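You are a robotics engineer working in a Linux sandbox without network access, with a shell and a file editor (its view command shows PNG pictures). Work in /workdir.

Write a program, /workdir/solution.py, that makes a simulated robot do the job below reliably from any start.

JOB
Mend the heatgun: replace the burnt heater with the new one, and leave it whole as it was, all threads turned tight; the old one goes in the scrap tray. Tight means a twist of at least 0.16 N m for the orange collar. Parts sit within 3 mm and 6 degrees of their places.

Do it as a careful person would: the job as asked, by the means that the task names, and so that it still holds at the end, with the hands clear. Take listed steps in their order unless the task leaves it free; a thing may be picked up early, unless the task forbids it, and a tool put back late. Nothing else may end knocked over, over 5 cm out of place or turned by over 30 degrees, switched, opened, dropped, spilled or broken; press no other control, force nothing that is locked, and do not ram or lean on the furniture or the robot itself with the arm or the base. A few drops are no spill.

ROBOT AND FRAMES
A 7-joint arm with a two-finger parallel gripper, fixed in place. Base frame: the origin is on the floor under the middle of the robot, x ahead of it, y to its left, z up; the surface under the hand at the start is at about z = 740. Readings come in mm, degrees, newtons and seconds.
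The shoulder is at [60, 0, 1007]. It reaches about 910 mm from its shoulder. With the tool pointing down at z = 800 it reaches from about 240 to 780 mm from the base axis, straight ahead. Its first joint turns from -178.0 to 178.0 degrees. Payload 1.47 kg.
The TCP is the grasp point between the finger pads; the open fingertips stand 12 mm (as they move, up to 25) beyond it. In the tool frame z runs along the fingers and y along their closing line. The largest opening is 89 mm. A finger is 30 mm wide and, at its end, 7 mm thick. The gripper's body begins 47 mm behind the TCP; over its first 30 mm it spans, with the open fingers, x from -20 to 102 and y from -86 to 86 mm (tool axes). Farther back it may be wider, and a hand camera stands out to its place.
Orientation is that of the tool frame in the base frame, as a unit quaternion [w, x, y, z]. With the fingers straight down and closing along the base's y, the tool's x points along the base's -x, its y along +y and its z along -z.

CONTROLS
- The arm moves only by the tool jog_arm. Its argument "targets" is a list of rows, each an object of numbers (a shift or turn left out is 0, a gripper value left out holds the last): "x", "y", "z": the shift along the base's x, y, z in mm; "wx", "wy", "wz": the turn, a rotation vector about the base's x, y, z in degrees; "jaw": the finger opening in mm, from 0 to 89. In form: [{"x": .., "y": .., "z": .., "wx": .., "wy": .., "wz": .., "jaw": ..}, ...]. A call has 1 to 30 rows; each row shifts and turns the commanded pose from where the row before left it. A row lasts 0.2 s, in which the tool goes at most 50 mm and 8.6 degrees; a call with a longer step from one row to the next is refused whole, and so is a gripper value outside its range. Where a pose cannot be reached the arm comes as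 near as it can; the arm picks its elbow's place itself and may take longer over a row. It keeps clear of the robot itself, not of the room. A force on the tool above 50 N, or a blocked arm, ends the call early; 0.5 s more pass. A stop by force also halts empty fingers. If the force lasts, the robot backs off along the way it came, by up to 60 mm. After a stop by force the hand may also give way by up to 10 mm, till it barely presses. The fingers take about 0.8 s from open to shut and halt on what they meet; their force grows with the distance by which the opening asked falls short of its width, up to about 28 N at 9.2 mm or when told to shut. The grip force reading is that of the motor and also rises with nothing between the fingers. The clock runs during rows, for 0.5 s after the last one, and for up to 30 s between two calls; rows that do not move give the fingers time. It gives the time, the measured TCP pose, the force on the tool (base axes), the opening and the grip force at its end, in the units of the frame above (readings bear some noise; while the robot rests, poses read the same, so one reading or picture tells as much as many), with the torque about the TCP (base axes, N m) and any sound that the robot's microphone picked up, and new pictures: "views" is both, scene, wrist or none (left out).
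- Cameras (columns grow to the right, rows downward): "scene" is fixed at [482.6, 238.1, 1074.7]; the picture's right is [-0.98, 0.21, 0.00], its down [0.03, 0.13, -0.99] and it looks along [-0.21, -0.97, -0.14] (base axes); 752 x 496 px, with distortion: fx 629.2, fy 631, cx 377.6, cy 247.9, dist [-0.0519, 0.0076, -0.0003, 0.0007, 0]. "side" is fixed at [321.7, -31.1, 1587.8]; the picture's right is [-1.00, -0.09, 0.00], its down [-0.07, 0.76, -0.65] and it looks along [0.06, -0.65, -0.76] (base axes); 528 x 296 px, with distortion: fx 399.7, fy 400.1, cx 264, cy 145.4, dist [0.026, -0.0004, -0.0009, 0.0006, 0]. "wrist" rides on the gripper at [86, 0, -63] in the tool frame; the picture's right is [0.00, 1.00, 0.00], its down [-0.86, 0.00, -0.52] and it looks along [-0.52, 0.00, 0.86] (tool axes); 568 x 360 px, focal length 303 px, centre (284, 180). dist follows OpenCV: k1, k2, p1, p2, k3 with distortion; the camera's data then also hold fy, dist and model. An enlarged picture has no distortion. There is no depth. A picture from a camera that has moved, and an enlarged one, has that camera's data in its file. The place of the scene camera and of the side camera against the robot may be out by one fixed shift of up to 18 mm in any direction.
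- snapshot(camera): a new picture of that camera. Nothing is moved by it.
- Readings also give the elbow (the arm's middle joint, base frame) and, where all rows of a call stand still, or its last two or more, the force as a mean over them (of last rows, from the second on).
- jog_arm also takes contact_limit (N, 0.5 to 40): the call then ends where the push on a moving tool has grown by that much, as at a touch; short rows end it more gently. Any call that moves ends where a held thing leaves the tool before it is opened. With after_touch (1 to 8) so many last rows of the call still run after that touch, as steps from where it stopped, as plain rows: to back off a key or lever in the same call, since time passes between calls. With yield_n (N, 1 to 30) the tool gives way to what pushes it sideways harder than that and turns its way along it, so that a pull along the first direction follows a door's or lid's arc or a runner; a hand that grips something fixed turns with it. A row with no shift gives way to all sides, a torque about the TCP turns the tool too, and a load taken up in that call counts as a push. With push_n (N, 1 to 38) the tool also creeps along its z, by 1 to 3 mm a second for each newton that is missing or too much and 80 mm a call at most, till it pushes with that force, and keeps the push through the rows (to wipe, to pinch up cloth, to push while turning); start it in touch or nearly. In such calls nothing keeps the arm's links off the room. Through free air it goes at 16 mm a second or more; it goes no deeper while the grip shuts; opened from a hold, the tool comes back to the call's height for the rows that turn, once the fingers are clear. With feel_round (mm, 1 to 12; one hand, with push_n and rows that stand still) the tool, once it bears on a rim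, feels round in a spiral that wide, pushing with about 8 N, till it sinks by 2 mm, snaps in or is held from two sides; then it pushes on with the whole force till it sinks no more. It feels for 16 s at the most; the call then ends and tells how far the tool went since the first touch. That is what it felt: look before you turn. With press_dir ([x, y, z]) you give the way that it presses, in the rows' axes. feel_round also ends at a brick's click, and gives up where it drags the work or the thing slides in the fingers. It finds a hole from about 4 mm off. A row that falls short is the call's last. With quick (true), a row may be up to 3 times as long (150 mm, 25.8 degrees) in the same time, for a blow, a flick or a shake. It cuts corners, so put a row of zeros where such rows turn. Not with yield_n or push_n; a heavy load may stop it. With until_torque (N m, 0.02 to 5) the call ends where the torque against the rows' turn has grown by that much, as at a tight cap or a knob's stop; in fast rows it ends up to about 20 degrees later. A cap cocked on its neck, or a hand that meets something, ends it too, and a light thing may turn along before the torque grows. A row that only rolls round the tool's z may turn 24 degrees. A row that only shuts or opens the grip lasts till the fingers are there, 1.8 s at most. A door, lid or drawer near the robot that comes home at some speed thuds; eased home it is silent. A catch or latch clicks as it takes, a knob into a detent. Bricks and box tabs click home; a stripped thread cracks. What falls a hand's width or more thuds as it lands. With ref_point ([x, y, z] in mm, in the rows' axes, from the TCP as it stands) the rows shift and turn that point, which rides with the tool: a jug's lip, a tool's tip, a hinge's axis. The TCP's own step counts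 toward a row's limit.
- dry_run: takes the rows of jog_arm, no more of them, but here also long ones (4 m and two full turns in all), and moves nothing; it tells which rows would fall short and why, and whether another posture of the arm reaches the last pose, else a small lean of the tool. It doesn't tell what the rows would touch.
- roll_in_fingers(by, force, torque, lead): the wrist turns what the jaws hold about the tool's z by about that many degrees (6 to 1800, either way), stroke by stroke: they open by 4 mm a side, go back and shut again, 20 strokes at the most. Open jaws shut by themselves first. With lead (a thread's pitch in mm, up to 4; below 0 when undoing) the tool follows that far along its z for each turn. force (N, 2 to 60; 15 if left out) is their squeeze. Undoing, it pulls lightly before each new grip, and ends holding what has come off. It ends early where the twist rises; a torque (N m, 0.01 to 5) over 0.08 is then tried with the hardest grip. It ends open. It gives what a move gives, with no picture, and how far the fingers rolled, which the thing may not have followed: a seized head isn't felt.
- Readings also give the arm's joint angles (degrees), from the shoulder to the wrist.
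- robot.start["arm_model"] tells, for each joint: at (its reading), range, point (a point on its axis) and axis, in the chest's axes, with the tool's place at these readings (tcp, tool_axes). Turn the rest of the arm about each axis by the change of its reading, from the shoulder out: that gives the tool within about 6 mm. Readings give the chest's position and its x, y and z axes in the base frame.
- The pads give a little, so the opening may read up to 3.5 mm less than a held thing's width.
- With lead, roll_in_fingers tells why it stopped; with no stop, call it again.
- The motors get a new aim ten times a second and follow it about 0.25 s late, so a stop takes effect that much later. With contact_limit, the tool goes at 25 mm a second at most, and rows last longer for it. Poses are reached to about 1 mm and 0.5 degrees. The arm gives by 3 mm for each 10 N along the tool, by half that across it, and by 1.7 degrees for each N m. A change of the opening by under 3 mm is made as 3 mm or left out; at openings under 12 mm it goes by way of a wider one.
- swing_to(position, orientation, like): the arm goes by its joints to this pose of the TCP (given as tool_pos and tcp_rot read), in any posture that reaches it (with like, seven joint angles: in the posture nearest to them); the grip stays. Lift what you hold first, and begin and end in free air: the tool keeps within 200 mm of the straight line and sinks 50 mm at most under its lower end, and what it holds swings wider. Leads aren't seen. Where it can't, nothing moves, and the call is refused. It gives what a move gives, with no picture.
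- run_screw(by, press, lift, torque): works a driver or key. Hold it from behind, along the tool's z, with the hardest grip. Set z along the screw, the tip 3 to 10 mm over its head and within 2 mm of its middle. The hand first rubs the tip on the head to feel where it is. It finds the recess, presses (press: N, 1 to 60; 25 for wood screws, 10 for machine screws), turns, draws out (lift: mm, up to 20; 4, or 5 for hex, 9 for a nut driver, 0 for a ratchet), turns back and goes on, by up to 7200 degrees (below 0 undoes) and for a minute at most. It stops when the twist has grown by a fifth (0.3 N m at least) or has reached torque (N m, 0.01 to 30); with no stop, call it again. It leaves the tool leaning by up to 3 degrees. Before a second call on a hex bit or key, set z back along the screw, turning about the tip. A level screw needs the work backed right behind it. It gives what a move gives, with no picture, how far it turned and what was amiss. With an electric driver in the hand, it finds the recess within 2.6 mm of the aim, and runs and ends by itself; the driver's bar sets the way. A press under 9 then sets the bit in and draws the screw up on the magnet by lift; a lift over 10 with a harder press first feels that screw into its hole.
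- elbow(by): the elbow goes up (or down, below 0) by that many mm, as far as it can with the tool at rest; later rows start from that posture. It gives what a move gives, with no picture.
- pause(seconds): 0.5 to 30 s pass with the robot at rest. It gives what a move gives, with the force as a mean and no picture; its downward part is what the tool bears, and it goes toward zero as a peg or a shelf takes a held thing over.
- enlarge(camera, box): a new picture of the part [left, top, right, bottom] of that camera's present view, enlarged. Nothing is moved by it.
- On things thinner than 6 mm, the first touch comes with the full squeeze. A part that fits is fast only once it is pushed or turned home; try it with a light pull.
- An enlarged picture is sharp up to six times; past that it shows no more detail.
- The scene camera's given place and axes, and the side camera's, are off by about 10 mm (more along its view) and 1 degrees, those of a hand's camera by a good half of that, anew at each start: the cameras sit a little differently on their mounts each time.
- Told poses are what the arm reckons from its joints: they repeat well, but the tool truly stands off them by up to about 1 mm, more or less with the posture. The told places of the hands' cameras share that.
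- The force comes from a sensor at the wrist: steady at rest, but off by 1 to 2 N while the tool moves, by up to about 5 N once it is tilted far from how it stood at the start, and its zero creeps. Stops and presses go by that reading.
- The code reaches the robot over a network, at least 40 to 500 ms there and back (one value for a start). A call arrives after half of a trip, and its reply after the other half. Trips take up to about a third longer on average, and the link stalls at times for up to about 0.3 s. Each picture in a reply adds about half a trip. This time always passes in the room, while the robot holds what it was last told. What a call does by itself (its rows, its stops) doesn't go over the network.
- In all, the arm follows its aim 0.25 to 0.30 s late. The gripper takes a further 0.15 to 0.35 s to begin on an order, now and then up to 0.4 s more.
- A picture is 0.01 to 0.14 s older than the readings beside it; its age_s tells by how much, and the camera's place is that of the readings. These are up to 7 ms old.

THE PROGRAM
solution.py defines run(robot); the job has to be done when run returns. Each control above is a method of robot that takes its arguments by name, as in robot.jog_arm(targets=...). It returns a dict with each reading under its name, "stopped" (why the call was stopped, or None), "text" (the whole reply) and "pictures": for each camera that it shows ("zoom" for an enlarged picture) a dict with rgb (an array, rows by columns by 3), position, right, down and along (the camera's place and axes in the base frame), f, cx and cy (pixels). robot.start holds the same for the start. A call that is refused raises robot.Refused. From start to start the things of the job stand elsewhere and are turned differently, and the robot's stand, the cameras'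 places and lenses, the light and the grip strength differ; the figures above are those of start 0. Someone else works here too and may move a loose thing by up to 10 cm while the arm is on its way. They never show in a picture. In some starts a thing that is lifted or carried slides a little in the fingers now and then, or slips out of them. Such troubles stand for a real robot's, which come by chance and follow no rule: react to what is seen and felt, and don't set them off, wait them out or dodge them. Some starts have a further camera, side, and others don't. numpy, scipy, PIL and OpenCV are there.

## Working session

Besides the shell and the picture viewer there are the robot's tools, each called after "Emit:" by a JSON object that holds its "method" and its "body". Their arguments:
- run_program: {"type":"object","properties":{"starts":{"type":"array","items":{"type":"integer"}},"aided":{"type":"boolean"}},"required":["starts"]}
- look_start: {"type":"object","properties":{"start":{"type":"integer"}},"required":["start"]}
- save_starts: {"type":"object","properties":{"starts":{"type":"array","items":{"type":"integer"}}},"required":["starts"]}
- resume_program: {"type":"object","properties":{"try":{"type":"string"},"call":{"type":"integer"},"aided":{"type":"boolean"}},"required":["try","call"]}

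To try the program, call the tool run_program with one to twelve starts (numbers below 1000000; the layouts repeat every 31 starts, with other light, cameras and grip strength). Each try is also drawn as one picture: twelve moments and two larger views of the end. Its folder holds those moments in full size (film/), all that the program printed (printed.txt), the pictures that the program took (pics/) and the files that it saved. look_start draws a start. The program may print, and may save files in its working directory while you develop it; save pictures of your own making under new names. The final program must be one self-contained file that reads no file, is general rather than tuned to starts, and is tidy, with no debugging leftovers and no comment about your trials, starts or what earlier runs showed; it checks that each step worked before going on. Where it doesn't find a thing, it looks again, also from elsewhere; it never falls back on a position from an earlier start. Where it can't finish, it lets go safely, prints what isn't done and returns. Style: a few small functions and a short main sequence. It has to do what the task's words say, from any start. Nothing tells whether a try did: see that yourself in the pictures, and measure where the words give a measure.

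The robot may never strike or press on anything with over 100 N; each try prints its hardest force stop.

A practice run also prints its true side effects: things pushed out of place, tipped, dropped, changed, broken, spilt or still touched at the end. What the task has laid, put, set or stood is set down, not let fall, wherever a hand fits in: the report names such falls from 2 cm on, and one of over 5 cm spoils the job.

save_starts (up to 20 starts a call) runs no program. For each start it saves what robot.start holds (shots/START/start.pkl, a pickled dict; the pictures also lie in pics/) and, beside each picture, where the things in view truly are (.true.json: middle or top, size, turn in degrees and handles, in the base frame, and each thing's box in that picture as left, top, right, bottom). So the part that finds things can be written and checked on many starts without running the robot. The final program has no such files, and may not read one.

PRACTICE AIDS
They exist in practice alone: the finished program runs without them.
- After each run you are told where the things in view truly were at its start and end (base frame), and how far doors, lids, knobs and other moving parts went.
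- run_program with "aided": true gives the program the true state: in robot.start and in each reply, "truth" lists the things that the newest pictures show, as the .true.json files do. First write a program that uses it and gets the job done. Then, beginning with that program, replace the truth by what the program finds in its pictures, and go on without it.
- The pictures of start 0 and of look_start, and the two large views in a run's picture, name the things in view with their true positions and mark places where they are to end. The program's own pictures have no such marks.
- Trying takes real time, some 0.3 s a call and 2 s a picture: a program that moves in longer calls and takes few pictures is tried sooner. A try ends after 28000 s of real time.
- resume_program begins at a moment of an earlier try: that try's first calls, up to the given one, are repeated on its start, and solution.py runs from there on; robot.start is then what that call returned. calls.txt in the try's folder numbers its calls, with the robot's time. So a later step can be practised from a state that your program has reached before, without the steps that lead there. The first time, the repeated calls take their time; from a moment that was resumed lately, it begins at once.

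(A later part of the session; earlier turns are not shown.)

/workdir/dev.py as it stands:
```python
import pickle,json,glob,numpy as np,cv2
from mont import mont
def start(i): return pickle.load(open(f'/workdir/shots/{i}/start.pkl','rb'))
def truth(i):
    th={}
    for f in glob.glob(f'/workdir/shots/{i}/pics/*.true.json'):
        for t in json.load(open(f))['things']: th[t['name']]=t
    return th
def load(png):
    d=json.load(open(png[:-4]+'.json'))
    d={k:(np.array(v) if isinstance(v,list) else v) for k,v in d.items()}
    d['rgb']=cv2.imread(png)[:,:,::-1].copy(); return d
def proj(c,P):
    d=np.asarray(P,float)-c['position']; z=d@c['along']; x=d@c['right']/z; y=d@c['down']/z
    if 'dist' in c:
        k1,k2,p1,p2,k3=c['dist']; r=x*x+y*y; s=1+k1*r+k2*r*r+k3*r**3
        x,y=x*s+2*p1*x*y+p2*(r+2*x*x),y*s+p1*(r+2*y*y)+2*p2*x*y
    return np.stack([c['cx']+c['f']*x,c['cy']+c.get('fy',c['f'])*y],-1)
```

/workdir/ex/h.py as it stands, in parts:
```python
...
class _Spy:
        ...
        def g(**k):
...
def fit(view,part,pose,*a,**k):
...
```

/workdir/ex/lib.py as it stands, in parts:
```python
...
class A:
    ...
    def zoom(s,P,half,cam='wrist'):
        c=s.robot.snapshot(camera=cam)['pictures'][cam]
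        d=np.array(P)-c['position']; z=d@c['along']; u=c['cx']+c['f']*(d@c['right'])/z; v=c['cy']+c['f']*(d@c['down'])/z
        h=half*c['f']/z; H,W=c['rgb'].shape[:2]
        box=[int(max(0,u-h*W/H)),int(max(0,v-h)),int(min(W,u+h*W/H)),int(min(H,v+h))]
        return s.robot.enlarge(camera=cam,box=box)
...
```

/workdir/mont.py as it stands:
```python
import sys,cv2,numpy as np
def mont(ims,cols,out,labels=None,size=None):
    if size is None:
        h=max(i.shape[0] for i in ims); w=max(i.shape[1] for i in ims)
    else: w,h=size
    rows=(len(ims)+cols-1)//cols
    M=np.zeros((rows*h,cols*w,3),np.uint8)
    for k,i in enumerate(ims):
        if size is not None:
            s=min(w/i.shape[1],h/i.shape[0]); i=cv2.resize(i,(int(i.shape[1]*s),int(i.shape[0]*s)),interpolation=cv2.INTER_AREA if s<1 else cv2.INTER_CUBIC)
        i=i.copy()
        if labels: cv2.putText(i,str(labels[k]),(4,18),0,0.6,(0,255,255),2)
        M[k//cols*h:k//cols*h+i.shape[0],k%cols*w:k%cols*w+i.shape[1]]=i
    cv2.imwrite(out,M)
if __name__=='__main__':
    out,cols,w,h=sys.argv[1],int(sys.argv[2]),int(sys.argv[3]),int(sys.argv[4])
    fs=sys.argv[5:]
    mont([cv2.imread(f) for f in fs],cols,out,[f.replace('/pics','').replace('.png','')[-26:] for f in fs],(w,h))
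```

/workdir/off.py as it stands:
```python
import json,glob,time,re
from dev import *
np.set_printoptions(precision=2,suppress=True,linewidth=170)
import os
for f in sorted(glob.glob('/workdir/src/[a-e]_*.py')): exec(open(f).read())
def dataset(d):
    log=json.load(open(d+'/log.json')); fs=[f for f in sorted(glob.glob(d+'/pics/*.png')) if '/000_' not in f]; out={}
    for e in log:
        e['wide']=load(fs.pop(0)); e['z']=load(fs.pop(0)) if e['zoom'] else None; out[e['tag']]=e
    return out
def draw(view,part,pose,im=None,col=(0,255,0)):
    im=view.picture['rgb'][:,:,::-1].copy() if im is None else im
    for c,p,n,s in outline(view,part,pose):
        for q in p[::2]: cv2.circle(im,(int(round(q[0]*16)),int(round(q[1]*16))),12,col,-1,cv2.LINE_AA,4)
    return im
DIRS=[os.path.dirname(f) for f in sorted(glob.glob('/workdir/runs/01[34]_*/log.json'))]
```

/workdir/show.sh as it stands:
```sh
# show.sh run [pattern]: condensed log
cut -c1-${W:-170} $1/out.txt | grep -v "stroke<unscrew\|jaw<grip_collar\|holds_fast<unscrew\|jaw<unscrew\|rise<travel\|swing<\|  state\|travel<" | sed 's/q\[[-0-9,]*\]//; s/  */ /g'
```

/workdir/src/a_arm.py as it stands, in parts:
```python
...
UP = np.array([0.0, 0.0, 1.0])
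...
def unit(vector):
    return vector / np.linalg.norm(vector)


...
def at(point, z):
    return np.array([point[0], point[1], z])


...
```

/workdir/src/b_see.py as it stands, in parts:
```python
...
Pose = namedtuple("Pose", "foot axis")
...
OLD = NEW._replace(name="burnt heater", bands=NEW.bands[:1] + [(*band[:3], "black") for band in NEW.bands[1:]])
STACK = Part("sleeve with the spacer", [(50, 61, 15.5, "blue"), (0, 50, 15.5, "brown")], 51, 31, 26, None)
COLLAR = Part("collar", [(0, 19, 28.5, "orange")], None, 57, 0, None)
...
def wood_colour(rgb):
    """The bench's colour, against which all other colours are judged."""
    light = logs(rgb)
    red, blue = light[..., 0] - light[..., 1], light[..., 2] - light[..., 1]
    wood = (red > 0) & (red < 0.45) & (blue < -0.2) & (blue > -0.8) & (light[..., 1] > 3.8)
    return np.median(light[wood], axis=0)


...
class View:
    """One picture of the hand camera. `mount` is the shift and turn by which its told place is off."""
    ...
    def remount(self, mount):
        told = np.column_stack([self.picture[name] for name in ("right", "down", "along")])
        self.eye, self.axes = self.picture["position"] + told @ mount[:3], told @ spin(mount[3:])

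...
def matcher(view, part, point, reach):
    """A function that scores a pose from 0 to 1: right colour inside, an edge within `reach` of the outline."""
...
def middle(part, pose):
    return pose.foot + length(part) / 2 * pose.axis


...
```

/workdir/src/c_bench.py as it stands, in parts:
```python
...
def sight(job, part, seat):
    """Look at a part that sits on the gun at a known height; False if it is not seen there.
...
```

```bash
cd /workdir && for s in 0 1 2 3 4 5; do echo == $s; grep -h "TROUBLE\|passed its\|HEARD" runs/017_start$s/out.txt | cut -c1-210; done; echo; sh show.sh runs/017_start2 | sed -n '/STEP put the sleeve/,/STEP put the barrel/p' | cut -c1-150; grep -A3 -B3 "passed its" runs/017_start[23]/out.txt -h | cut -c1-150
```

```text
== 0
   #166 294s scrap_old_heater<run p[ 385.2 -511.6  887.5] F[-0.5  0.1 -1.1] Tz0.01 w22.0 q[-57,24,0,102,0,44,0]  HEARD pop 
TROUBLE Trouble the new heater could not be turned upright
== 1
TROUBLE Trouble the arm did not get where it was sent
== 2
   #171 333s scrap_old_heater<run p[ 40.2 630.  882.5] F[ 0.  -0.8 -2.3] Tz0.01 w22.0 q[84,29,9,95,-6,47,4]  HEARD pop 
   #235 445s press<fit_new_heater p[ 39.8 626.7 861.1] F[0.2 0.7 0.9] Tz0.02 w22.0 q[90,29,3,99,-2,41,1] STOP stopped in row 1: the force on the tool passed its limit at  HEARD snap 
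   #253 475s rise<travel p[ -66.7  430.4 1015.8] F[ 0.3  0.1 -0.3] Tz0.03 w31.6 q[100,-13,6,126,2,58,-1]  HEARD thud 
== 3
   #169 301s scrap_old_heater<run p[511.6 454.6 886.7] F[-0.2  0.3  1.3] Tz0.00 w22.0 q[44,30,2,93,-2,47,1]  HEARD pop 
   #265 441s press<fit_new_heater p[507.7 450.4 861.5] F[ 0.7  0.5 -0.2] Tz0.00 w22.0 q[42,30,3,97,-2,41,2] STOP stopped in row 1: the force on the tool passed its limit at  HEARD snap 
== 4
   #165 327s scrap_old_heater<run p[ 679.5 -140.6  877.3] F[ 0.3 -0.2 -0.6] Tz0.00 w22.0 q[-10,30,-3,94,2,46,-2]  HEARD pop 
   #258 483s press<fit_new_heater p[ 677.7 -140.2  862.6] F[ 1.5  0.  28.4] Tz0.00 w22.0 q[-12,30,0,98,0,40,0]  HEARD snap 
== 5
   #167 278s scrap_old_heater<run p[ 90.8 630.  882.8] F[-0.1  0.  -0.4] Tz-0.01 w22.0 q[83,29,5,95,-3,46,2]  HEARD pop 
   #249 402s press<fit_new_heater p[ 90.7 627.8 861.9] F[-1.5 -0.4 13.6] Tz-0.02 w22.0 q[84,29,4,98,-3,42,2]  HEARD snap 

STEP put the sleeve and the spacer back call 239 t 450.9
 fit023 #244 resting_pose sleeve with the spacer s0.52 foot[-67.1 430.2 740. ] moved[0.1 0.2 0. ] turn0.0 ERR [-0.1 -0.8 0. ] tilt 0.0/0
 #247 463s jaw<hover p[-66.8 430.7 835.9] F[0.4 0. 0. ] Tz0.03 w60.4 
 fit024 #248 take_from_bench sleeve with the spacer s0.50 foot[-67. 430. 740.] moved[ 0.2 -0.3 0. ] turn0.0 ERR [ 0. -1. 0.] tilt 0.0/0
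 #249 465s take_upright<take_from_bench p[-66.8 430.7 835.9] F[ 0.3 -0.1 -0.1] Tz0.03 w48.4 
 #250 468s take_upright<take_from_bench p[-67. 430.3 791.2] F[ 0.3 -0.1 -0.6] Tz0.03 w48.4 
 #251 471s jaw<close_on p[-66.8 430.6 791.4] F[ 0.3 -0.1 0. ] Tz0.03 w30.8 
 fit025 #256 check_hold sleeve with the spacer s0.36 foot[ 39.9 631.2 894.1] moved[ -0.2 3.4 -21.1] turn3.7 ERR [-51. 189.5 163. ] tilt 4.1/90
 #257 481s carry_over<put_on p[ 39.8 629.8 987.3] F[ 0.3 0.1 -0.7] Tz0.03 w31.6 
 #258 485s lower<feel_down p[ 39.8 629.9 916.6] F[ 0.3 -0.1 -0.2] Tz0.03 w31.6 
 #259 488s lower<feel_down p[ 40.1 629.6 905. ] F[ 0.2 -0.3 0.3] Tz0.02 w31.6 STOP stopped in row 8: the force on the tool changed by as much a 
 #260 489s jaw<let_go p[ 40.1 629.7 905. ] F[ 0.2 0. -0.1] Tz0.02 w47.2 
STEP put the barrel back call 260 t 489.3
   #232 442s press<fit_new_heater p[ 39.8 626.7 865.2] F[ 0.2 -3.1 17.7] Tz0.02 w22.0 q[90,29,3,98,-2,42,1]   
   #233 443s press<fit_new_heater p[ 39.8 626.7 864.9] F[ 0.6 -2.2 19.5] Tz0.03 w22.0 q[90,29,3,99,-2,42,2]   
   #234 444s press<fit_new_heater p[ 39.9 626.6 864.6] F[ 0.3 -2.1 21.5] Tz0.03 w22.0 q[90,29,3,99,-2,41,1]   
   #235 445s press<fit_new_heater p[ 39.8 626.7 861.1] F[0.2 0.7 0.9] Tz0.02 w22.0 q[90,29,3,99,-2,41,1] STOP stopped in row 1: the force on the tool 
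   #236 446s press<fit_new_heater p[ 39.8 626.7 861.1] F[0.3 0.4 0.3] Tz0.02 w22.0 q[90,29,3,99,-2,41,1]   
   #237 448s holds_fast<fit_new_heater p[ 39.8 626.7 861.1] F[0.2 2.3 0. ] Tz0.03 w22.0 q[90,29,3,99,-2,41,2]   
   #238 449s holds_fast<fit_new_heater p[ 39.8 626.7 861.1] F[ 0.3 -1.7  0. ] Tz0.03 w22.0 q[90,29,3,99,-2,41,2]   
--
   #262 438s press<fit_new_heater p[507.8 450.6 865.5] F[-1.9 -2.3 21.2] Tz0.00 w22.0 q[43,30,3,97,-2,42,2]   
   #263 439s press<fit_new_heater p[507.6 450.5 864.8] F[-3.  -3.4 23.8] Tz0.01 w22.0 q[43,30,3,97,-2,42,2]   
   #264 440s press<fit_new_heater p[507.5 450.4 864.7] F[-2.3 -2.7 24.7] Tz0.00 w22.0 q[43,30,3,97,-2,42,2]   
   #265 441s press<fit_new_heater p[507.7 450.4 861.5] F[ 0.7  0.5 -0.2] Tz0.00 w22.0 q[42,30,3,97,-2,41,2] STOP stopped in row 1: the force on the to
   #266 442s press<fit_new_heater p[507.7 450.4 861.5] F[ 0.3  0.2 -0.2] Tz0.01 w22.0 q[42,30,3,97,-2,41,2]   
   #267 443s holds_fast<fit_new_heater p[507.7 450.4 861.5] F[ 2.   1.6 -0.7] Tz0.00 w22.0 q[42,30,3,97,-2,41,2]   
   #268 444s holds_fast<fit_new_heater p[507.7 450.4 861.5] F[-0.2 -0.6 -0.5] Tz0.01 w22.0 q[42,30,3,97,-2,41,2]   
```

```bash
cd /workdir && tail -14 runs/017_start1/out.txt | cut -c1-200;  sh show.sh runs/017_start0 | sed -n '/STEP fit the new/,$p' | grep "choose\|fit0" | cut -c1-150; for s in 0 1 2 3 4 5; do echo == $s; grep "  res" runs/017_start$s/out.txt | awk '{printf "(%s %s %s) ",$2,$3,$4}'; echo; grep "sight True" runs/017_start$s/out.txt | sed -n '8p;$p'; done
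```

```text
     res 0.08 -0.15 -1.02 seen [ -4.4 -95.4 287.6]
     res 0.54 -0.67 -1.34 seen [ -5.9  21.9 152.2]
     res -0.59 -1.39 -1.17 seen [ -4.4  38.4 110. ]
     res 0.18 0.17 -2.35 seen [ -5.5  18.  159.8]
     res -0.10 0.41 -6.12 seen [ -3.8  41.7 107.6]
   #163 289s scrap_old_heater<run p[ 379.7 -577.6  868.1] F[ 0.6 -1.1 -3.2] Tz0.00 w22.1 q[-60,35,-2,88,1,47,-1]   
   #164 290s scrap_old_heater<run p[ 379.7 -577.7  868.1] F[ 1.4  0.2 -8. ] Tz-0.01 w22.1 q[-60,35,-2,88,1,47,-1]   
   #165 290s scrap_old_heater<run p[ 379.7 -577.7  868.1] F[  1.3  -1.1 -13.2] Tz0.02 w22.1 q[-60,35,-2,87,1,47,-1]   
   #166 291s scrap_old_heater<run p[ 379.8 -577.8  868.2] F[  0.2  -0.9 -15.5] Tz0.01 w22.1 q[-60,35,-2,87,1,48,-1]   
   #167 292s scrap_old_heater<run p[ 379.9 -577.8  868.1] F[  0.3  -2.1 -17.9] Tz0.01 w22.1 q[-60,35,-2,87,1,48,-1]   
   #168 293s scrap_old_heater<run p[ 379.7 -577.8  868.8] F[  1.3  -1.4 -18.6] Tz0.00 w22.1 q[-60,35,-2,87,1,48,-1]   
   #169 294s scrap_old_heater<run p[ 381.  -581.3  885.2] F[ 1.3 -2.4  0.5] Tz0.00 w22.1 q[-60,34,-2,86,1,49,-1]   
   #170 296s rise<travel p[ 378.2 -574.8  893.9] F[ 0.5 -1.4 -1.6] Tz-0.02 w22.1 q[-59,36,-2,81,2,57,-1] STOP stopped in row 5: the arm was blocked; the commanded pose is  
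TROUBLE Trouble the arm did not get where it was sent
 fit018 #182 resting_pose new heater s0.12 foot[ 528.5 -461.6 757. ] moved[4.3 3.5 0. ] turn3.1 ERR [235.4 282.7 0.1] tilt 96.0/96
 fit019 #183 resting_pose new heater s0.40 foot[ 289.6 -708.2 757. ] moved[-0.2 0.3 0. ] turn0.5 ERR [1.6 0.7 0.1] tilt 96.0/96
 choose 2 None
 choose 384 ('2.1', array([ 326.1, -721.9, 771.5]), 'head 49 lean 25', (40, False, (1.25, 0, 25, 0)))
 fit020 #187 take_lying new heater s0.46 foot[ 288.5 -707.8 757. ] moved[-1.1 0.4 0. ] turn0.1 ERR [0.5 1. 0.1] tilt 96.0/96
 choose 13 ('0.0', array([ 295.6, -373.2, 771.5]), 'head -0 lean 25', (36.0,))
 fit021 #203 resting_pose new heater s0.43 foot[ 280.5 -337. 757. ] moved[ 0.4 -0.6 0. ] turn0.4 ERR [0.4 0.9 0.1] tilt 96.0/96
 choose 2 None
 choose 384 ('0.0', array([ 302.1, -373.9, 767.5]), 'head -3 lean 0', (40, False, (0.0, 0, 0, 0)))
 fit022 #207 take_lying new heater s0.37 foot[ 280.7 -337. 757. ] moved[ 0.2 -0. 0. ] turn0.0 ERR [0.6 0.9 0.1] tilt 96.0/96
 choose 13 ('0.0', array([ 297.8, -376.4, 767.5]), 'head -0 lean 0', (35.6,))
 fit023 #223 resting_pose new heater s0.43 foot[ 276.4 -339.7 757. ] moved[ 0.4 -0.6 0. ] turn1.7 ERR [1. 0.6 0.1] tilt 96.0/96
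 choose 2 None
 choose 384 ('0.0', array([ 298.9, -376.1, 767.5]), 'head -1 lean 0', (40, False, (0.0, 0, 0, 0)))
 fit024 #227 take_lying new heater s0.37 foot[ 276.4 -339.4 757. ] moved[-0. 0.3 0. ] turn0.1 ERR [1.1 0.9 0.1] tilt 96.0/96
 choose 13 ('0.0', array([ 297.8, -376.4, 767.5]), 'head -0 lean 0', (35.6,))
 fit025 #243 resting_pose new heater s0.43 foot[ 275.1 -340.7 757. ] moved[ 0.3 -0.7 0. ] turn2.3 ERR [1.1 0.8 0.1] tilt 96.0/96
 choose 2 None
 choose 384 ('0.0', array([ 298. , -376.8, 767.5]), 'head 0 lean 0', (40, False, (0.0, 0, 0, 0)))
 fit026 #247 take_lying new heater s0.37 foot[ 275. -340.4 757. ] moved[-0.1 0.3 0. ] turn0.3 ERR [0.8 1. 0.1] tilt 96.0/96
 choose 13 ('0.0', array([ 298. , -376.2, 767.5]), 'head -0 lean 0', (35.6,))
== 0
(-0.05 -0.28 -0.47) (-0.32 -0.01 0.10) (0.06 0.13 -1.10) (0.05 0.20 0.05) (0.11 0.18 -1.29) (0.03 0.06 -1.38) (-0.01 0.37 0.12) (0.23 -0.14 -0.42) (-0.13 -0.48 -0.60) (-0.41 -0.97 -0.84) (0.15 0.22 -3.45) (0.18 0.15 -1.46) 
  sight True gun [ 381.7 -507.3  828. ] mount [ 3.9  1.5 -2.5 -0.5 -0.2  0.9]
  sight True gun [ 381.5 -507.2  828. ] mount [ 3.7  0.3 -2.5 -0.7 -0.1  1. ]
== 1
(-0.04 -0.96 -1.53) (-0.48 0.27 -1.53) (-0.07 0.31 -2.88) (0.11 0.01 -0.28) (0.68 0.39 -1.32) (0.11 0.06 -2.00) (-0.43 0.42 1.20) (0.08 -0.15 -1.02) (0.54 -0.67 -1.34) (-0.59 -1.39 -1.17) (0.18 0.17 -2.35) (-0.10 0.41 -6.12) 
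  sight True gun [ 379.2 -578.2  828. ] mount [ 3.5 -0.8  8.8  0.6  0.1 -0.3]
  sight True gun [ 379.1 -577.9  828. ] mount [ 3.2 -3.   8.9  0.1  0.1 -0.3]
== 2
(-0.08 -0.38 -0.04) (-0.22 0.16 -0.57) (-0.10 0.09 -0.66) (0.11 0.14 0.12) (0.07 0.03 -1.12) (0.21 0.32 -1.60) (0.10 0.44 0.52) (-0.04 -0.34 -0.39) (0.21 -0.66 -1.19) (-0.40 -1.04 -1.15) (0.24 0.25 -2.91) (-0.16 0.25 -2.20) 
  sight True gun [ 39.9 627.7 828. ] mount [ 2.5  1.5 -2.1  0.3  0.3  0. ]
  sight True gun [ 40.  627.6 828. ] mount [ 2.2  0.4 -2.2  0.   0.4  0.1]
== 3
(0.06 -0.33 -0.34) (-0.43 -0.02 -0.87) (0.07 0.41 -1.86) (0.06 0.14 -0.10) (0.06 0.33 -1.30) (0.32 -0.07 -1.16) (-0.03 0.19 0.61) (-0.09 -0.04 -0.46) (-0.15 -0.65 -1.04) (0.18 -0.91 -0.81) (0.03 0.18 -2.58) (-0.12 0.25 -2.35) 
  sight True gun [508.  451.2 828. ] mount [-1.4  3.2  6.6 -0.   0.  -0.3]
  sight True gun [508.  451.1 828. ] mount [-1.5  1.9  6.5 -0.3  0.1 -0.3]
== 4
(-0.06 -0.13 -0.27) (-0.30 -0.46 0.04) (0.19 0.26 -1.53) (0.04 0.18 0.13) (-0.08 0.16 -1.23) (-0.07 -0.02 -2.16) (0.01 0.67 0.46) (0.59 -0.14 -0.24) (-0.11 -0.64 -0.95) (-0.57 -0.77 -0.05) (-0.06 0.29 -3.62) (0.47 0.24 -1.05) 
  sight True gun [ 679.4 -140.4  828. ] mount [ 2.2  0.5  2.9  0.1 -0.1 -0.1]
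  sight True gun [ 679.3 -140.5  828. ] mount [ 2.  -0.4  2.9 -0.1 -0.  -0. ]
== 5
(-0.13 -0.29 -0.43) (-0.19 -0.11 -0.59) (0.06 0.40 -1.15) (0.02 -0.05 -0.27) (0.04 0.05 -1.03) (0.17 0.04 -1.36) (0.00 0.39 0.72) (0.18 0.00 -0.11) (-0.04 -0.63 -1.26) (0.27 -0.95 -0.86) (-0.27 0.24 -3.80) (-0.11 0.38 -1.10) 
  sight True gun [ 90.8 628.1 828. ] mount [-2.3  2.9 -5.7  0.3 -0.6  0. ]
  sight True gun [ 90.9 628.1 828. ] mount [-2.4  2.1 -5.9  0.1 -0.6  0.1]
```

```bash
cd /workdir && grep -B1 "TROUBLE" runs/017_start1/out.txt | head -1; grep -A6 "#251 " runs/017_start2/out.txt | cut -c1-170; grep "rise<travel\|travel<carry" runs/017_start2/out.txt | cut -c1-120 | sed -n 1,40p;  ls runs/017_start1/film runs/017_start2/film; r=runs/017_start2; python3 mont.py v/a.png 2 752 496 $r/fit024.jpg $r/fit025.jpg $(ls runs/017_start1/film/* | tail -2)
```

```text
   #170 296s rise<travel p[ 378.2 -574.8  893.9] F[ 0.5 -1.4 -1.6] Tz-0.02 w22.1 q[-59,36,-2,81,2,57,-1] STOP stopped in row 5: the arm was blocked; the commanded pose is  
   #251 471s jaw<close_on p[-66.8 430.6 791.4] F[ 0.3 -0.1  0. ] Tz0.03 w30.8 q[104,10,2,142,-2,18,1]   
   #252 473s rise<travel p[-66.9 430.1 861.7] F[ 0.4  0.  -0.4] Tz0.03 w30.8 q[102,-1,4,140,0,30,0]   
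   #253 475s rise<travel p[ -66.7  430.4 1015.8] F[ 0.3  0.1 -0.3] Tz0.03 w31.6 q[100,-13,6,126,2,58,-1]  HEARD thud 
   #254 478s travel<carry_over p[  40.6  628.  1014.4] F[ 0.2 -0.2 -0.4] Tz0.02 w31.6 q[95,22,-4,83,2,64,-1]   
   #255 479s travel<carry_over p[ 40.  628.1 966.6] F[ 0.3 -0.1  0.1] Tz0.03 w31.6 q[95,23,-4,90,2,57,-1]   
  fit025 #256 check_hold sleeve with the spacer s0.36 foot[ 39.9 631.2 894.1] moved[ -0.2   3.4 -21.1] turn3.7 ERR [-51.  189.5 163. ] tilt 4.1/90
   #257 481s carry_over<put_on p[ 39.8 629.8 987.3] F[ 0.3  0.1 -0.7] Tz0.03 w31.6 q[94,26,-3,80,1,68,-1]   
   #113 231s rise<travel p[ 44.2 500.1 952.1] F[-0.1 -0.6 -0.2] Tz-0.02 w73.6 q[54,10,40,159,4,-56,-8]   
   #114 233s rise<travel p[  44.5  489.9 1015.1] F[-0.1 -0.7  0. ] Tz-0.02 w73.6 q[51,-11,36,161,-11,-42,12]   
   #122 252s rise<travel p[  40.3  627.5 1014.2] F[ 0.1 -0.1 -1.2] Tz0.01 w37.6 q[88,22,5,83,-2,65,1]   
   #123 253s rise<travel p[  40.2  627.7 1014.7] F[ 0.1 -0.1 -0.9] Tz0.01 w37.6 q[88,22,5,83,-2,65,1]   
   #124 256s travel<carry_over p[-101.7  531.6 1015. ] F[ 0.2  0.1 -1.1] Tz0.01 w37.6 q[94,8,14,103,-2,60,2]   
   #125 258s travel<carry_over p[-102.1  532.   835. ] F[-0.1  0.  -0.8] Tz0.00 w37.6 q[98,20,10,117,-6,33,4]   
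   #131 268s rise<travel p[-102.3  532.4  875.1] F[ 0.2  0.  -0.3] Tz0.00 w54.0 q[96,16,12,116,-5,38,3]   
   #132 270s rise<travel p[-101.8  532.5 1014.8] F[ 0.3 -0.1 -0.2] Tz0.01 w54.0 q[94,7,14,103,-2,59,1]   
   #145 293s rise<travel p[  40.3  627.4 1015.4] F[ 0.1  0.1 -0.8] Tz0.01 w30.8 q[86,22,7,83,-3,65,2]   
   #146 294s rise<travel p[  40.2  627.5 1015.2] F[ 0.2  0.  -0.2] Tz0.01 w30.8 q[86,22,7,83,-3,65,2]   
   #147 297s travel<carry_over p[ -66.1  429.9 1014.6] F[-0.1  0.2 -0.4] Tz0.01 w30.8 q[94,-13,11,125,4,58,-3]   
   #148 299s travel<carry_over p[-66.4 429.5 820.3] F[ 0.1 -0.2 -0.1] Tz0.00 w30.8 q[91,5,15,142,-2,24,2]   
   #154 308s rise<travel p[-66.9 431.2 860.4] F[ 0.2  0.  -0.2] Tz0.00 w47.2 q[90,0,16,139,0,32,0]   
   #155 311s rise<travel p[ -66.6  430.5 1015.6] F[0.2 0.2 0. ] Tz0.01 w47.2 q[88,-13,16,125,5,59,-4]   
   #172 335s rise<travel p[ 39.9 629.6 952. ] F[ 0.2  0.  -0.1] Tz0.01 w22.0 q[84,25,10,89,-5,57,3]   
   #173 336s rise<travel p[  40.1  629.7 1014.5] F[ 0.2 -0.2 -0.4] Tz0.01 w22.0 q[83,24,11,81,-5,66,3]   
   #183 355s rise<travel p[187.1 482.6 839.7] F[ 0.2 -1.   0. ] Tz0.11 w35.6 q[23,25,66,145,-125,64,143]   
   #184 357s rise<travel p[ 186.2  482.9 1015.1] F[ 0.1 -0.9  0.1] Tz0.09 w35.6 q[23,-28,54,143,-81,14,115]   
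   #196 382s rise<travel p[258.9 702.7 839. ] F[ 0.1  0.  -0.4] Tz0.01 w22.0 q[98,52,-38,79,64,45,114]   
   #197 385s rise<travel p[ 258.6  703.2 1013.1] F[ 0.2 -0.1 -0.2] Tz0.01 w22.0 q[98,42,-46,68,52,62,128]   
   #214 411s rise<travel p[ 43.1 567.9 922.9] F[-0.2 -0.4  0.1] Tz-0.02 w37.6 q[113,25,-24,145,-5,-58,12]   
   #215 413s rise<travel p[  42.5  568.3 1015.2] F[ 0.  -0.8  0.1] Tz0.01 w37.6 q[115,6,-24,146,-4,-42,5]   
   #240 453s rise<travel p[ 39.4 627.1 930.6] F[ 0.5 -0.1 -0.4] Tz0.03 w37.6 q[89,24,4,94,-2,50,1]   
   #241 454s rise<travel p[  39.8  626.6 1014.5] F[ 0.4  0.  -0.3] Tz0.03 w37.6 q[88,21,5,85,-2,63,1]   
   #252 473s rise<travel p[-66.9 430.1 861.7] F[ 0.4  0.  -0.4] Tz0.03 w30.8 q[102,-1,4,140,0,30,0]   
   #253 475s rise<travel p[ -66.7  430.4 1015.8] F[ 0.3  0.1 -0.3] Tz0.03 w31.6 q[100,-13,6,126,2,58,-1]  HEARD thud 
   #254 478s travel<carry_over p[  40.6  628.  1014.4] F[ 0.2 -0.2 -0.4] Tz0.02 w31.6 q[95,22,-4,83,2,64,-1]   
   #255 479s travel<carry_over p[ 40.  628.1 966.6] F[ 0.3 -0.1  0.1] Tz0.03 w31.6 q[95,23,-4,90,2,57,-1]   
   #261 491s rise<travel p[ 40.5 629.7 975.6] F[ 0.2 -0.2 -0.2] Tz0.02 w47.2 q[93,26,-2,82,0,66,-1]   
   #262 493s rise<travel p[  40.5  629.6 1015.1] F[ 0.2  0.1 -0.3] Tz0.02 w47.2 q[93,26,-1,76,0,72,0]   
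   #276 514s rise<travel p[-102.6  533.4  874.9] F[ 0.2  0.  -1.1] Tz0.03 w37.6 q[98,16,9,115,-4,38,3]   
   #277 517s rise<travel p[-103.2  533.1 1014.8] F[ 0.2 -0.1 -1. ] Tz0.03 w37.6 q[96,8,12,102,-2,60,1]   
   #278 520s travel<carry_over p[  39.4  627.3 1014.8] F[ 0.1 -0.2 -1.1] Tz0.03 w37.6 q[90,22,2,83,-1,65,0]   
   #279 521s travel<carry_over p[ 40.  626.9 980.6] F[ 0.2 -0.1 -0.8] Tz0.03 w37.6 q[90,23,2,88,-1,60,0]   
   #288 537s rise<travel p[ 40.3 627.9 963.3] F[ 0.1  0.  -0.4] Tz0.02 w54.0 q[88,24,4,89,-2,58,1]   
   #289 538s rise<travel p[  40.2  627.5 1014.5] F[ 0.2  0.1 -0.6] Tz0.03 w54.0 q[88,23,5,82,-2,66,1]   
runs/017_start1/film:
00_0s.png
01_17s.png
02_40s.png
03_58s.png
04_76s.png
05_99s.png
06_120s.png
07_153s.png
08_180s.png
09_213s.png
10_265s.png
11_296s.png

runs/017_start2/film:
00_0s.png
01_27s.png
02_69s.png
03_95s.png
04_122s.png
05_176s.png
06_220s.png
07_308s.png
08_382s.png
09_473s.png
10_655s.png
11_702s.png
```

View /workdir/v/a.png

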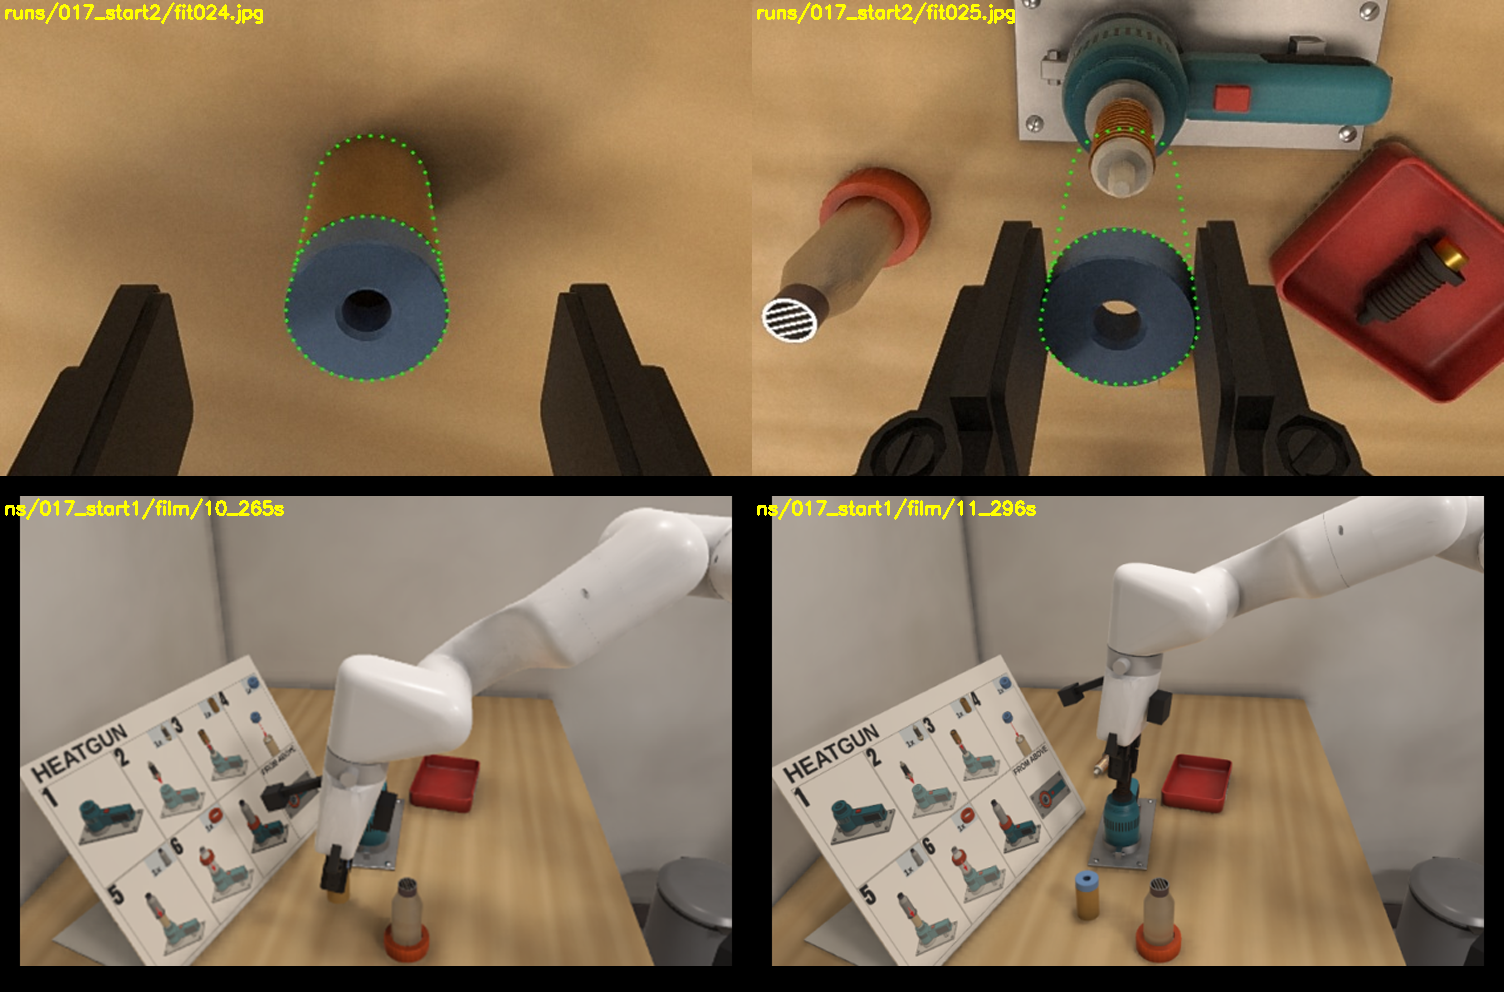

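```bash
cd /workdir && grep -n "def load" -A12 dev.py; python3 - <<'E'
import json,glob
for f in glob.glob('/workdir/shots/*/pics/*.true.json')+glob.glob('/workdir/shots/*/*.true.json'):
    d=json.load(open(f)); d=d if isinstance(d,list) else d.get('things',d)
    for t in d:
        if isinstance(t,dict) and 'spacer' in t.get('name',''): print(t); break
    else: continue
    break
E
cat > t9.py <<'E'
from off import *
import pickle
def views(d):
    S=pickle.load(open(d+'/sight.pkl','rb')); pics=[load(f) for f in sorted(glob.glob(d+'/pics/*zoom.png'))]
    wood=wood_colour(load(sorted(glob.glob(d+'/pics/0*wrist.png'))[1])['rgb'])
    out=[]
    for meta,seen,h in S:
        p=min(pics,key=lambda p:np.abs(np.array(p['position'])-meta['position']).sum()+abs(p['f']-meta['f'])+abs(p['cx']-meta['cx']))
        out.append((View(p,wood,np.zeros(6)),seen,h))
    return out
def solve(S,x0=None):
    def misses(x):
        errors=[x[:3]/20,x[3:6]/2]
        for view,seen,h in S:
            view.remount(x[:6]); e=(at(x[6:],h)-view.eye)@view.axes-seen; errors.append(e-0.8*unit(seen)*(e@unit(seen)))
        return np.concatenate(errors)
    v,s,h=S[0]; g=v.eye+v.axes@s
    return least_squares(misses,np.r_[np.zeros(6),g[:2]],loss='soft_l1',f_scale=.5).x
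if __name__=='__main__':
  for d in sorted(glob.glob('runs/017_*')):
    S=views(d); x=solve(S[:8]); r=[]
    for v,seen,h in S:
        v.remount(x[:6]); e=(at(x[6:],h)-v.eye)@v.axes-seen; u=unit(seen); r.append((e-u*(e@u))[1])
    print(d,x,np.array(r))
    for v,seen,h in S[8:10]:
        pose=Pose(at(x[6:],834),UP)
        def mk(q): return STACK._replace(bands=[(50+q[0],61+q[1],15.5+q[2],'blue'),(q[3],50+q[0],15.5+q[4],'brown')])
        q=np.zeros(5)
        for reach in (1,.4):
            f=lambda q:-matcher(v,mk(q),middle(STACK,pose),reach)(pose)
            q=minimize(f,q,method='Nelder-Mead',options=dict(initial_simplex=q+reach*np.vstack([np.zeros(5),np.eye(5)]),xatol=.05,fatol=1e-3)).x
        print('   border,top,rtop,foot,rsleeve',q)
E
python3 t9.py
```

```text
9:def load(png):
10-    d=json.load(open(png[:-4]+'.json'))
11-    d={k:(np.array(v) if isinstance(v,list) else v) for k,v in d.items()}
12-    d['rgb']=cv2.imread(png)[:,:,::-1].copy(); return d
13-def proj(c,P):
14-    d=np.asarray(P,float)-c['position']; z=d@c['along']; x=d@c['right']/z; y=d@c['down']/z
15-    if 'dist' in c:
16-        k1,k2,p1,p2,k3=c['dist']; r=x*x+y*y; s=1+k1*r+k2*r*r+k3*r**3
17-        x,y=x*s+2*p1*x*y+p2*(r+2*x*x),y*s+p1*(r+2*y*y)+2*p2*x*y
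18-    return np.stack([c['cx']+c['f']*x,c['cy']+c.get('fy',c['f'])*y],-1)
{'name': 'blue spacer', 'centre': [140.0, 628.0, 890.0], 'size': [31.0, 31.0, 11.0], 'yaw': 0.0, 'tilt': 0, 'foot_top_z': [884.0, 895.0], 'box': [475, 31, 485, 48]}
runs/017_start0 [   3.94    1.51   -2.53   -0.5    -0.18    0.91  381.66 -507.3 ] [ 0.03  0.03 -0.1  -0.1   0.03  0.05  0.16 -0.08 -1.11 -1.69 -0.39 -0.58]
   border,top,rtop,foot,rsleeve [ 1.89  1.98 -0.42 -2.54 -1.16]
   border,top,rtop,foot,rsleeve [ 1.42  2.71 -1.29 -1.41 -1.46]
runs/017_start1 [   3.52   -0.79    8.75    0.58    0.08   -0.27  379.18 -578.18] [-0.29  0.39  0.02 -0.55  0.05  0.11  0.15  0.07 -1.82 -2.68 -0.94 -0.88]
   border,top,rtop,foot,rsleeve [ 3.33  2.79 -0.49 -1.25 -1.81]
   border,top,rtop,foot,rsleeve [ 2.4  -1.54 -1.76 -0.26 -2.41]
runs/017_start2 [  2.46   1.52  -2.11   0.28   0.29   0.01  39.94 627.69] [-0.06  0.22 -0.11 -0.12 -0.12  0.28  0.25 -0.29 -1.21 -1.65 -0.27 -0.37]
   border,top,rtop,foot,rsleeve [ 2.43  1.99 -0.34 -0.97 -1.23]
   border,top,rtop,foot,rsleeve [ 1.14  2.39 -1.4  -0.68 -1.46]
runs/017_start3 [ -1.4    3.16   6.57  -0.02   0.04  -0.29 508.03 451.18] [-0.   -0.02  0.16 -0.17  0.14 -0.07 -0.03  0.01 -1.31 -1.65 -0.45 -0.49]
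   border,top,rtop,foot,rsleeve [ 2.45  2.19 -0.46 -0.23 -1.12]
   border,top,rtop,foot,rsleeve [ 1.91  2.48 -0.86 -1.56 -1.78]
runs/017_start4 [   2.24    0.53    2.86    0.05   -0.06   -0.07  679.42 -140.41] [ 0.1  -0.43  0.05 -0.09  0.05 -0.05  0.5  -0.12 -1.15 -1.35 -0.21 -0.34]
   border,top,rtop,foot,rsleeve [ 1.89  1.94 -0.39 -1.46 -1.25]
   border,top,rtop,foot,rsleeve [ 0.66  2.86 -1.33 -4.56 -2.67]
runs/017_start5 [ -2.25   2.95  -5.7    0.3   -0.6    0.04  90.82 628.12] [-0.06 -0.12  0.21 -0.23 -0.04  0.03  0.22  0.02 -1.02 -1.39 -0.14 -0.06]
   border,top,rtop,foot,rsleeve [ 1.96  1.76 -0.41 -0.61 -0.93]
   border,top,rtop,foot,rsleeve [ 1.69  2.   -0.68 -0.58 -1.13]
```

```bash
cd /workdir && cat > t10.py <<'E'
from t9 import *
import sys
D=[d for d in sorted(glob.glob('runs/017_*'))]; SS={d:views(d) for d in D}
def resight(view,part,seat,g):
    pose=Pose(at(g,seat),UP); c=middle(part,pose)
    p,s=fit(view,part,pose,[*view.axes.T[:2],2*unit(c-view.eye)])
    return (view,(middle(part,p)-view.eye)@view.axes,c[2]),s
def trial(collar,stack,old):
    R=[];M=[];Sc=[]
    for d in D:
        S=SS[d]; x=solve(S); [v.remount(x[:6]) for v,_,_ in S]
        out=[resight(v,p,seat,x[6:]) for (v,_,_),(p,seat) in zip(S,[(collar,819)]*8+[(stack,834)]*2+[(old,818)]*2)]
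        S=[o[0] for o in out]; x=solve(S[:8]); r=[]
        for v,seen,h in S:
            v.remount(x[:6]); e=(at(x[6:],h)-v.eye)@v.axes-seen; u=unit(seen); r.append([(e-u*(e@u))[1],e@u])
        R.append(r); M.append(x[:6]); Sc.append([o[1] for o in out])
    R=np.array(R); print(' perp ',R[...,0].mean(0),'\n  sd  ',R[...,0].std(0),'\n along',R[...,1].mean(0),'\n score',np.mean(Sc,0),'mount',np.mean(M,0))
if __name__=='__main__':
    st=STACK._replace(bands=[(50,61,15.3,'blue'),(0,50,15,'brown')])
    for z0,z1,r in ((0,19,28.5),(-1.5,19,28.5),(0,19,28.2),(0,17.5,28.5)):
        print(z0,z1,r); trial(COLLAR._replace(bands=[(z0,z1,r,'orange')]),st,OLD)
E
python3 t10.py; python3 - <<'E'
import json,glob
seen=set()
for f in glob.glob('/workdir/shots/*/pics/*.true.json')+glob.glob('/workdir/shots/*/*.true.json'):
    d=json.load(open(f)); d=d if isinstance(d,list) else d.get('things',d)
    for t in d:
        if isinstance(t,dict) and t.get('name') not in seen: seen.add(t['name']); print(t)
E
r=runs/017_start3; grep "fit0" $r/out.txt | cut -c1-150 | tail -3;  python3 mont.py v/a.png 2 852 540 $(ls $r/pics/*zoom.png | sed -n '3p;5p;9p;$p')
```

```text
0 19 28.5
 perp  [-0.04  0.01  0.05 -0.22  0.    0.06  0.22 -0.08 -1.03 -1.54 -0.41 -0.47] 
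  sd   [0.13 0.28 0.13 0.17 0.09 0.12 0.14 0.12 0.23 0.44 0.28 0.25] 
 along [-0.45 -0.53 -1.67 -0.27 -1.13 -1.27  1.15 -0.01  0.54 -0.69 -3.2  -2.79] 
 score [0.78 0.59 0.56 0.56 0.55 0.59 0.45 0.58 0.6  0.48 0.6  0.54] mount [ 1.43  1.49  1.31  0.11 -0.07  0.05]
-1.5 19 28.5
 perp  [-0.15 -0.02  0.07 -0.47  0.03  0.01  0.25  0.17 -0.83 -1.3  -0.22 -0.22] 
  sd   [0.15 0.26 0.12 0.2  0.07 0.11 0.14 0.13 0.27 0.49 0.32 0.29] 
 along [-0.49 -1.7  -1.9  -0.81 -1.44 -2.3   0.9  -0.72  0.51 -0.64 -3.24 -2.73] 
 score [0.78 0.58 0.55 0.56 0.55 0.59 0.45 0.58 0.6  0.48 0.6  0.54] mount [ 1.44  0.94  1.33  0.04 -0.07  0.06]
0 19 28.2
 perp  [ 0.09 -0.08  0.04  0.27  0.02 -0.02 -0.03 -0.26 -0.4  -0.68  0.19  0.44] 
  sd   [0.11 0.26 0.12 0.14 0.09 0.11 0.14 0.13 0.19 0.39 0.24 0.22] 
 along [ 1.87  0.76 -0.91  0.67 -0.46  0.02  1.9   1.29 -0.76 -1.81 -4.52 -3.87] 
 score [0.78 0.58 0.56 0.56 0.55 0.59 0.45 0.58 0.6  0.48 0.6  0.54] mount [ 1.4   1.1   2.82  0.04 -0.07  0.06]
0 17.5 28.5
 perp  [ 0.01 -0.1   0.05 -0.02  0.02 -0.04  0.11 -0.03 -0.3  -0.57  0.28  0.54] 
  sd   [0.12 0.27 0.13 0.14 0.09 0.12 0.14 0.11 0.18 0.38 0.24 0.22] 
 along [-0.34  0.43 -1.25  0.41 -0.74 -0.22  1.01  0.54 -0.62 -1.64 -4.39 -3.68] 
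 score [0.78 0.59 0.56 0.56 0.56 0.59 0.45 0.58 0.6  0.48 0.6  0.54] mount [ 1.42  0.62  2.63 -0.02 -0.07  0.06]
{'name': 'steel barrel', 'centre': [508.0, 451.0, 878.0], 'size': [44.0, 44.0, 100.0], 'yaw': -45.0, 'tilt': 0, 'foot_top_z': [828.0, 928.0], 'box': [342, 234, 387, 314]}
{'name': 'heater', 'centre': [819.0, 288.0, 753.0], 'size': [31.0, 31.0, 75.0], 'yaw': 75.0, 'tilt': 96, 'foot_top_z': [734.0, 772.0], 'box': [231, 319, 268, 336]}
{'name': 'orange collar', 'centre': [508.0, 451.0, 829.0], 'size': [58.0, 58.0, 19.0], 'yaw': -45.0, 'tilt': 0, 'foot_top_z': [819.0, 838.0], 'box': [333, 218, 380, 259]}
{'name': 'gun scrap', 'top': [613.0, 227.0, 744.0], 'size': [144.0, 104.0], 'yaw': -82.0}
{'name': 'scrap tray', 'centre': [134.0, -638.0, 755.0], 'size': [150.0, 110.0, 30.0], 'yaw': -160.0, 'tilt': 0, 'foot_top_z': [740.0, 770.0], 'box': [88, 87, 211, 202]}
{'name': 'blue spacer', 'centre': [140.0, 628.0, 890.0], 'size': [31.0, 31.0, 11.0], 'yaw': 0.0, 'tilt': 0, 'foot_top_z': [884.0, 895.0], 'box': [475, 31, 485, 48]}
  fit031 #313 take_from_bench barrel with the collar s0.50 foot[314.  501.8 740. ] moved[0.2 1.  0. ] turn0.0 ERR [-0.  -0.2  0. ] tilt 0.0/0
  fit032 #321 check_hold barrel with the collar s0.54 foot[507.7 450.9 912.1] moved[-0.3 -0.2 -2.9] turn0.1 ERR [-0.3 -0.4 -2.9] tilt 0.3/0
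  fit033 #406 collar_height collar s0.60 foot[508.1 450.9 817.5] moved[ 0.2 -0.2 -4.5] turn0.0 ERR [ 0.1 -0.1 -2. ] tilt 0.0/0
```

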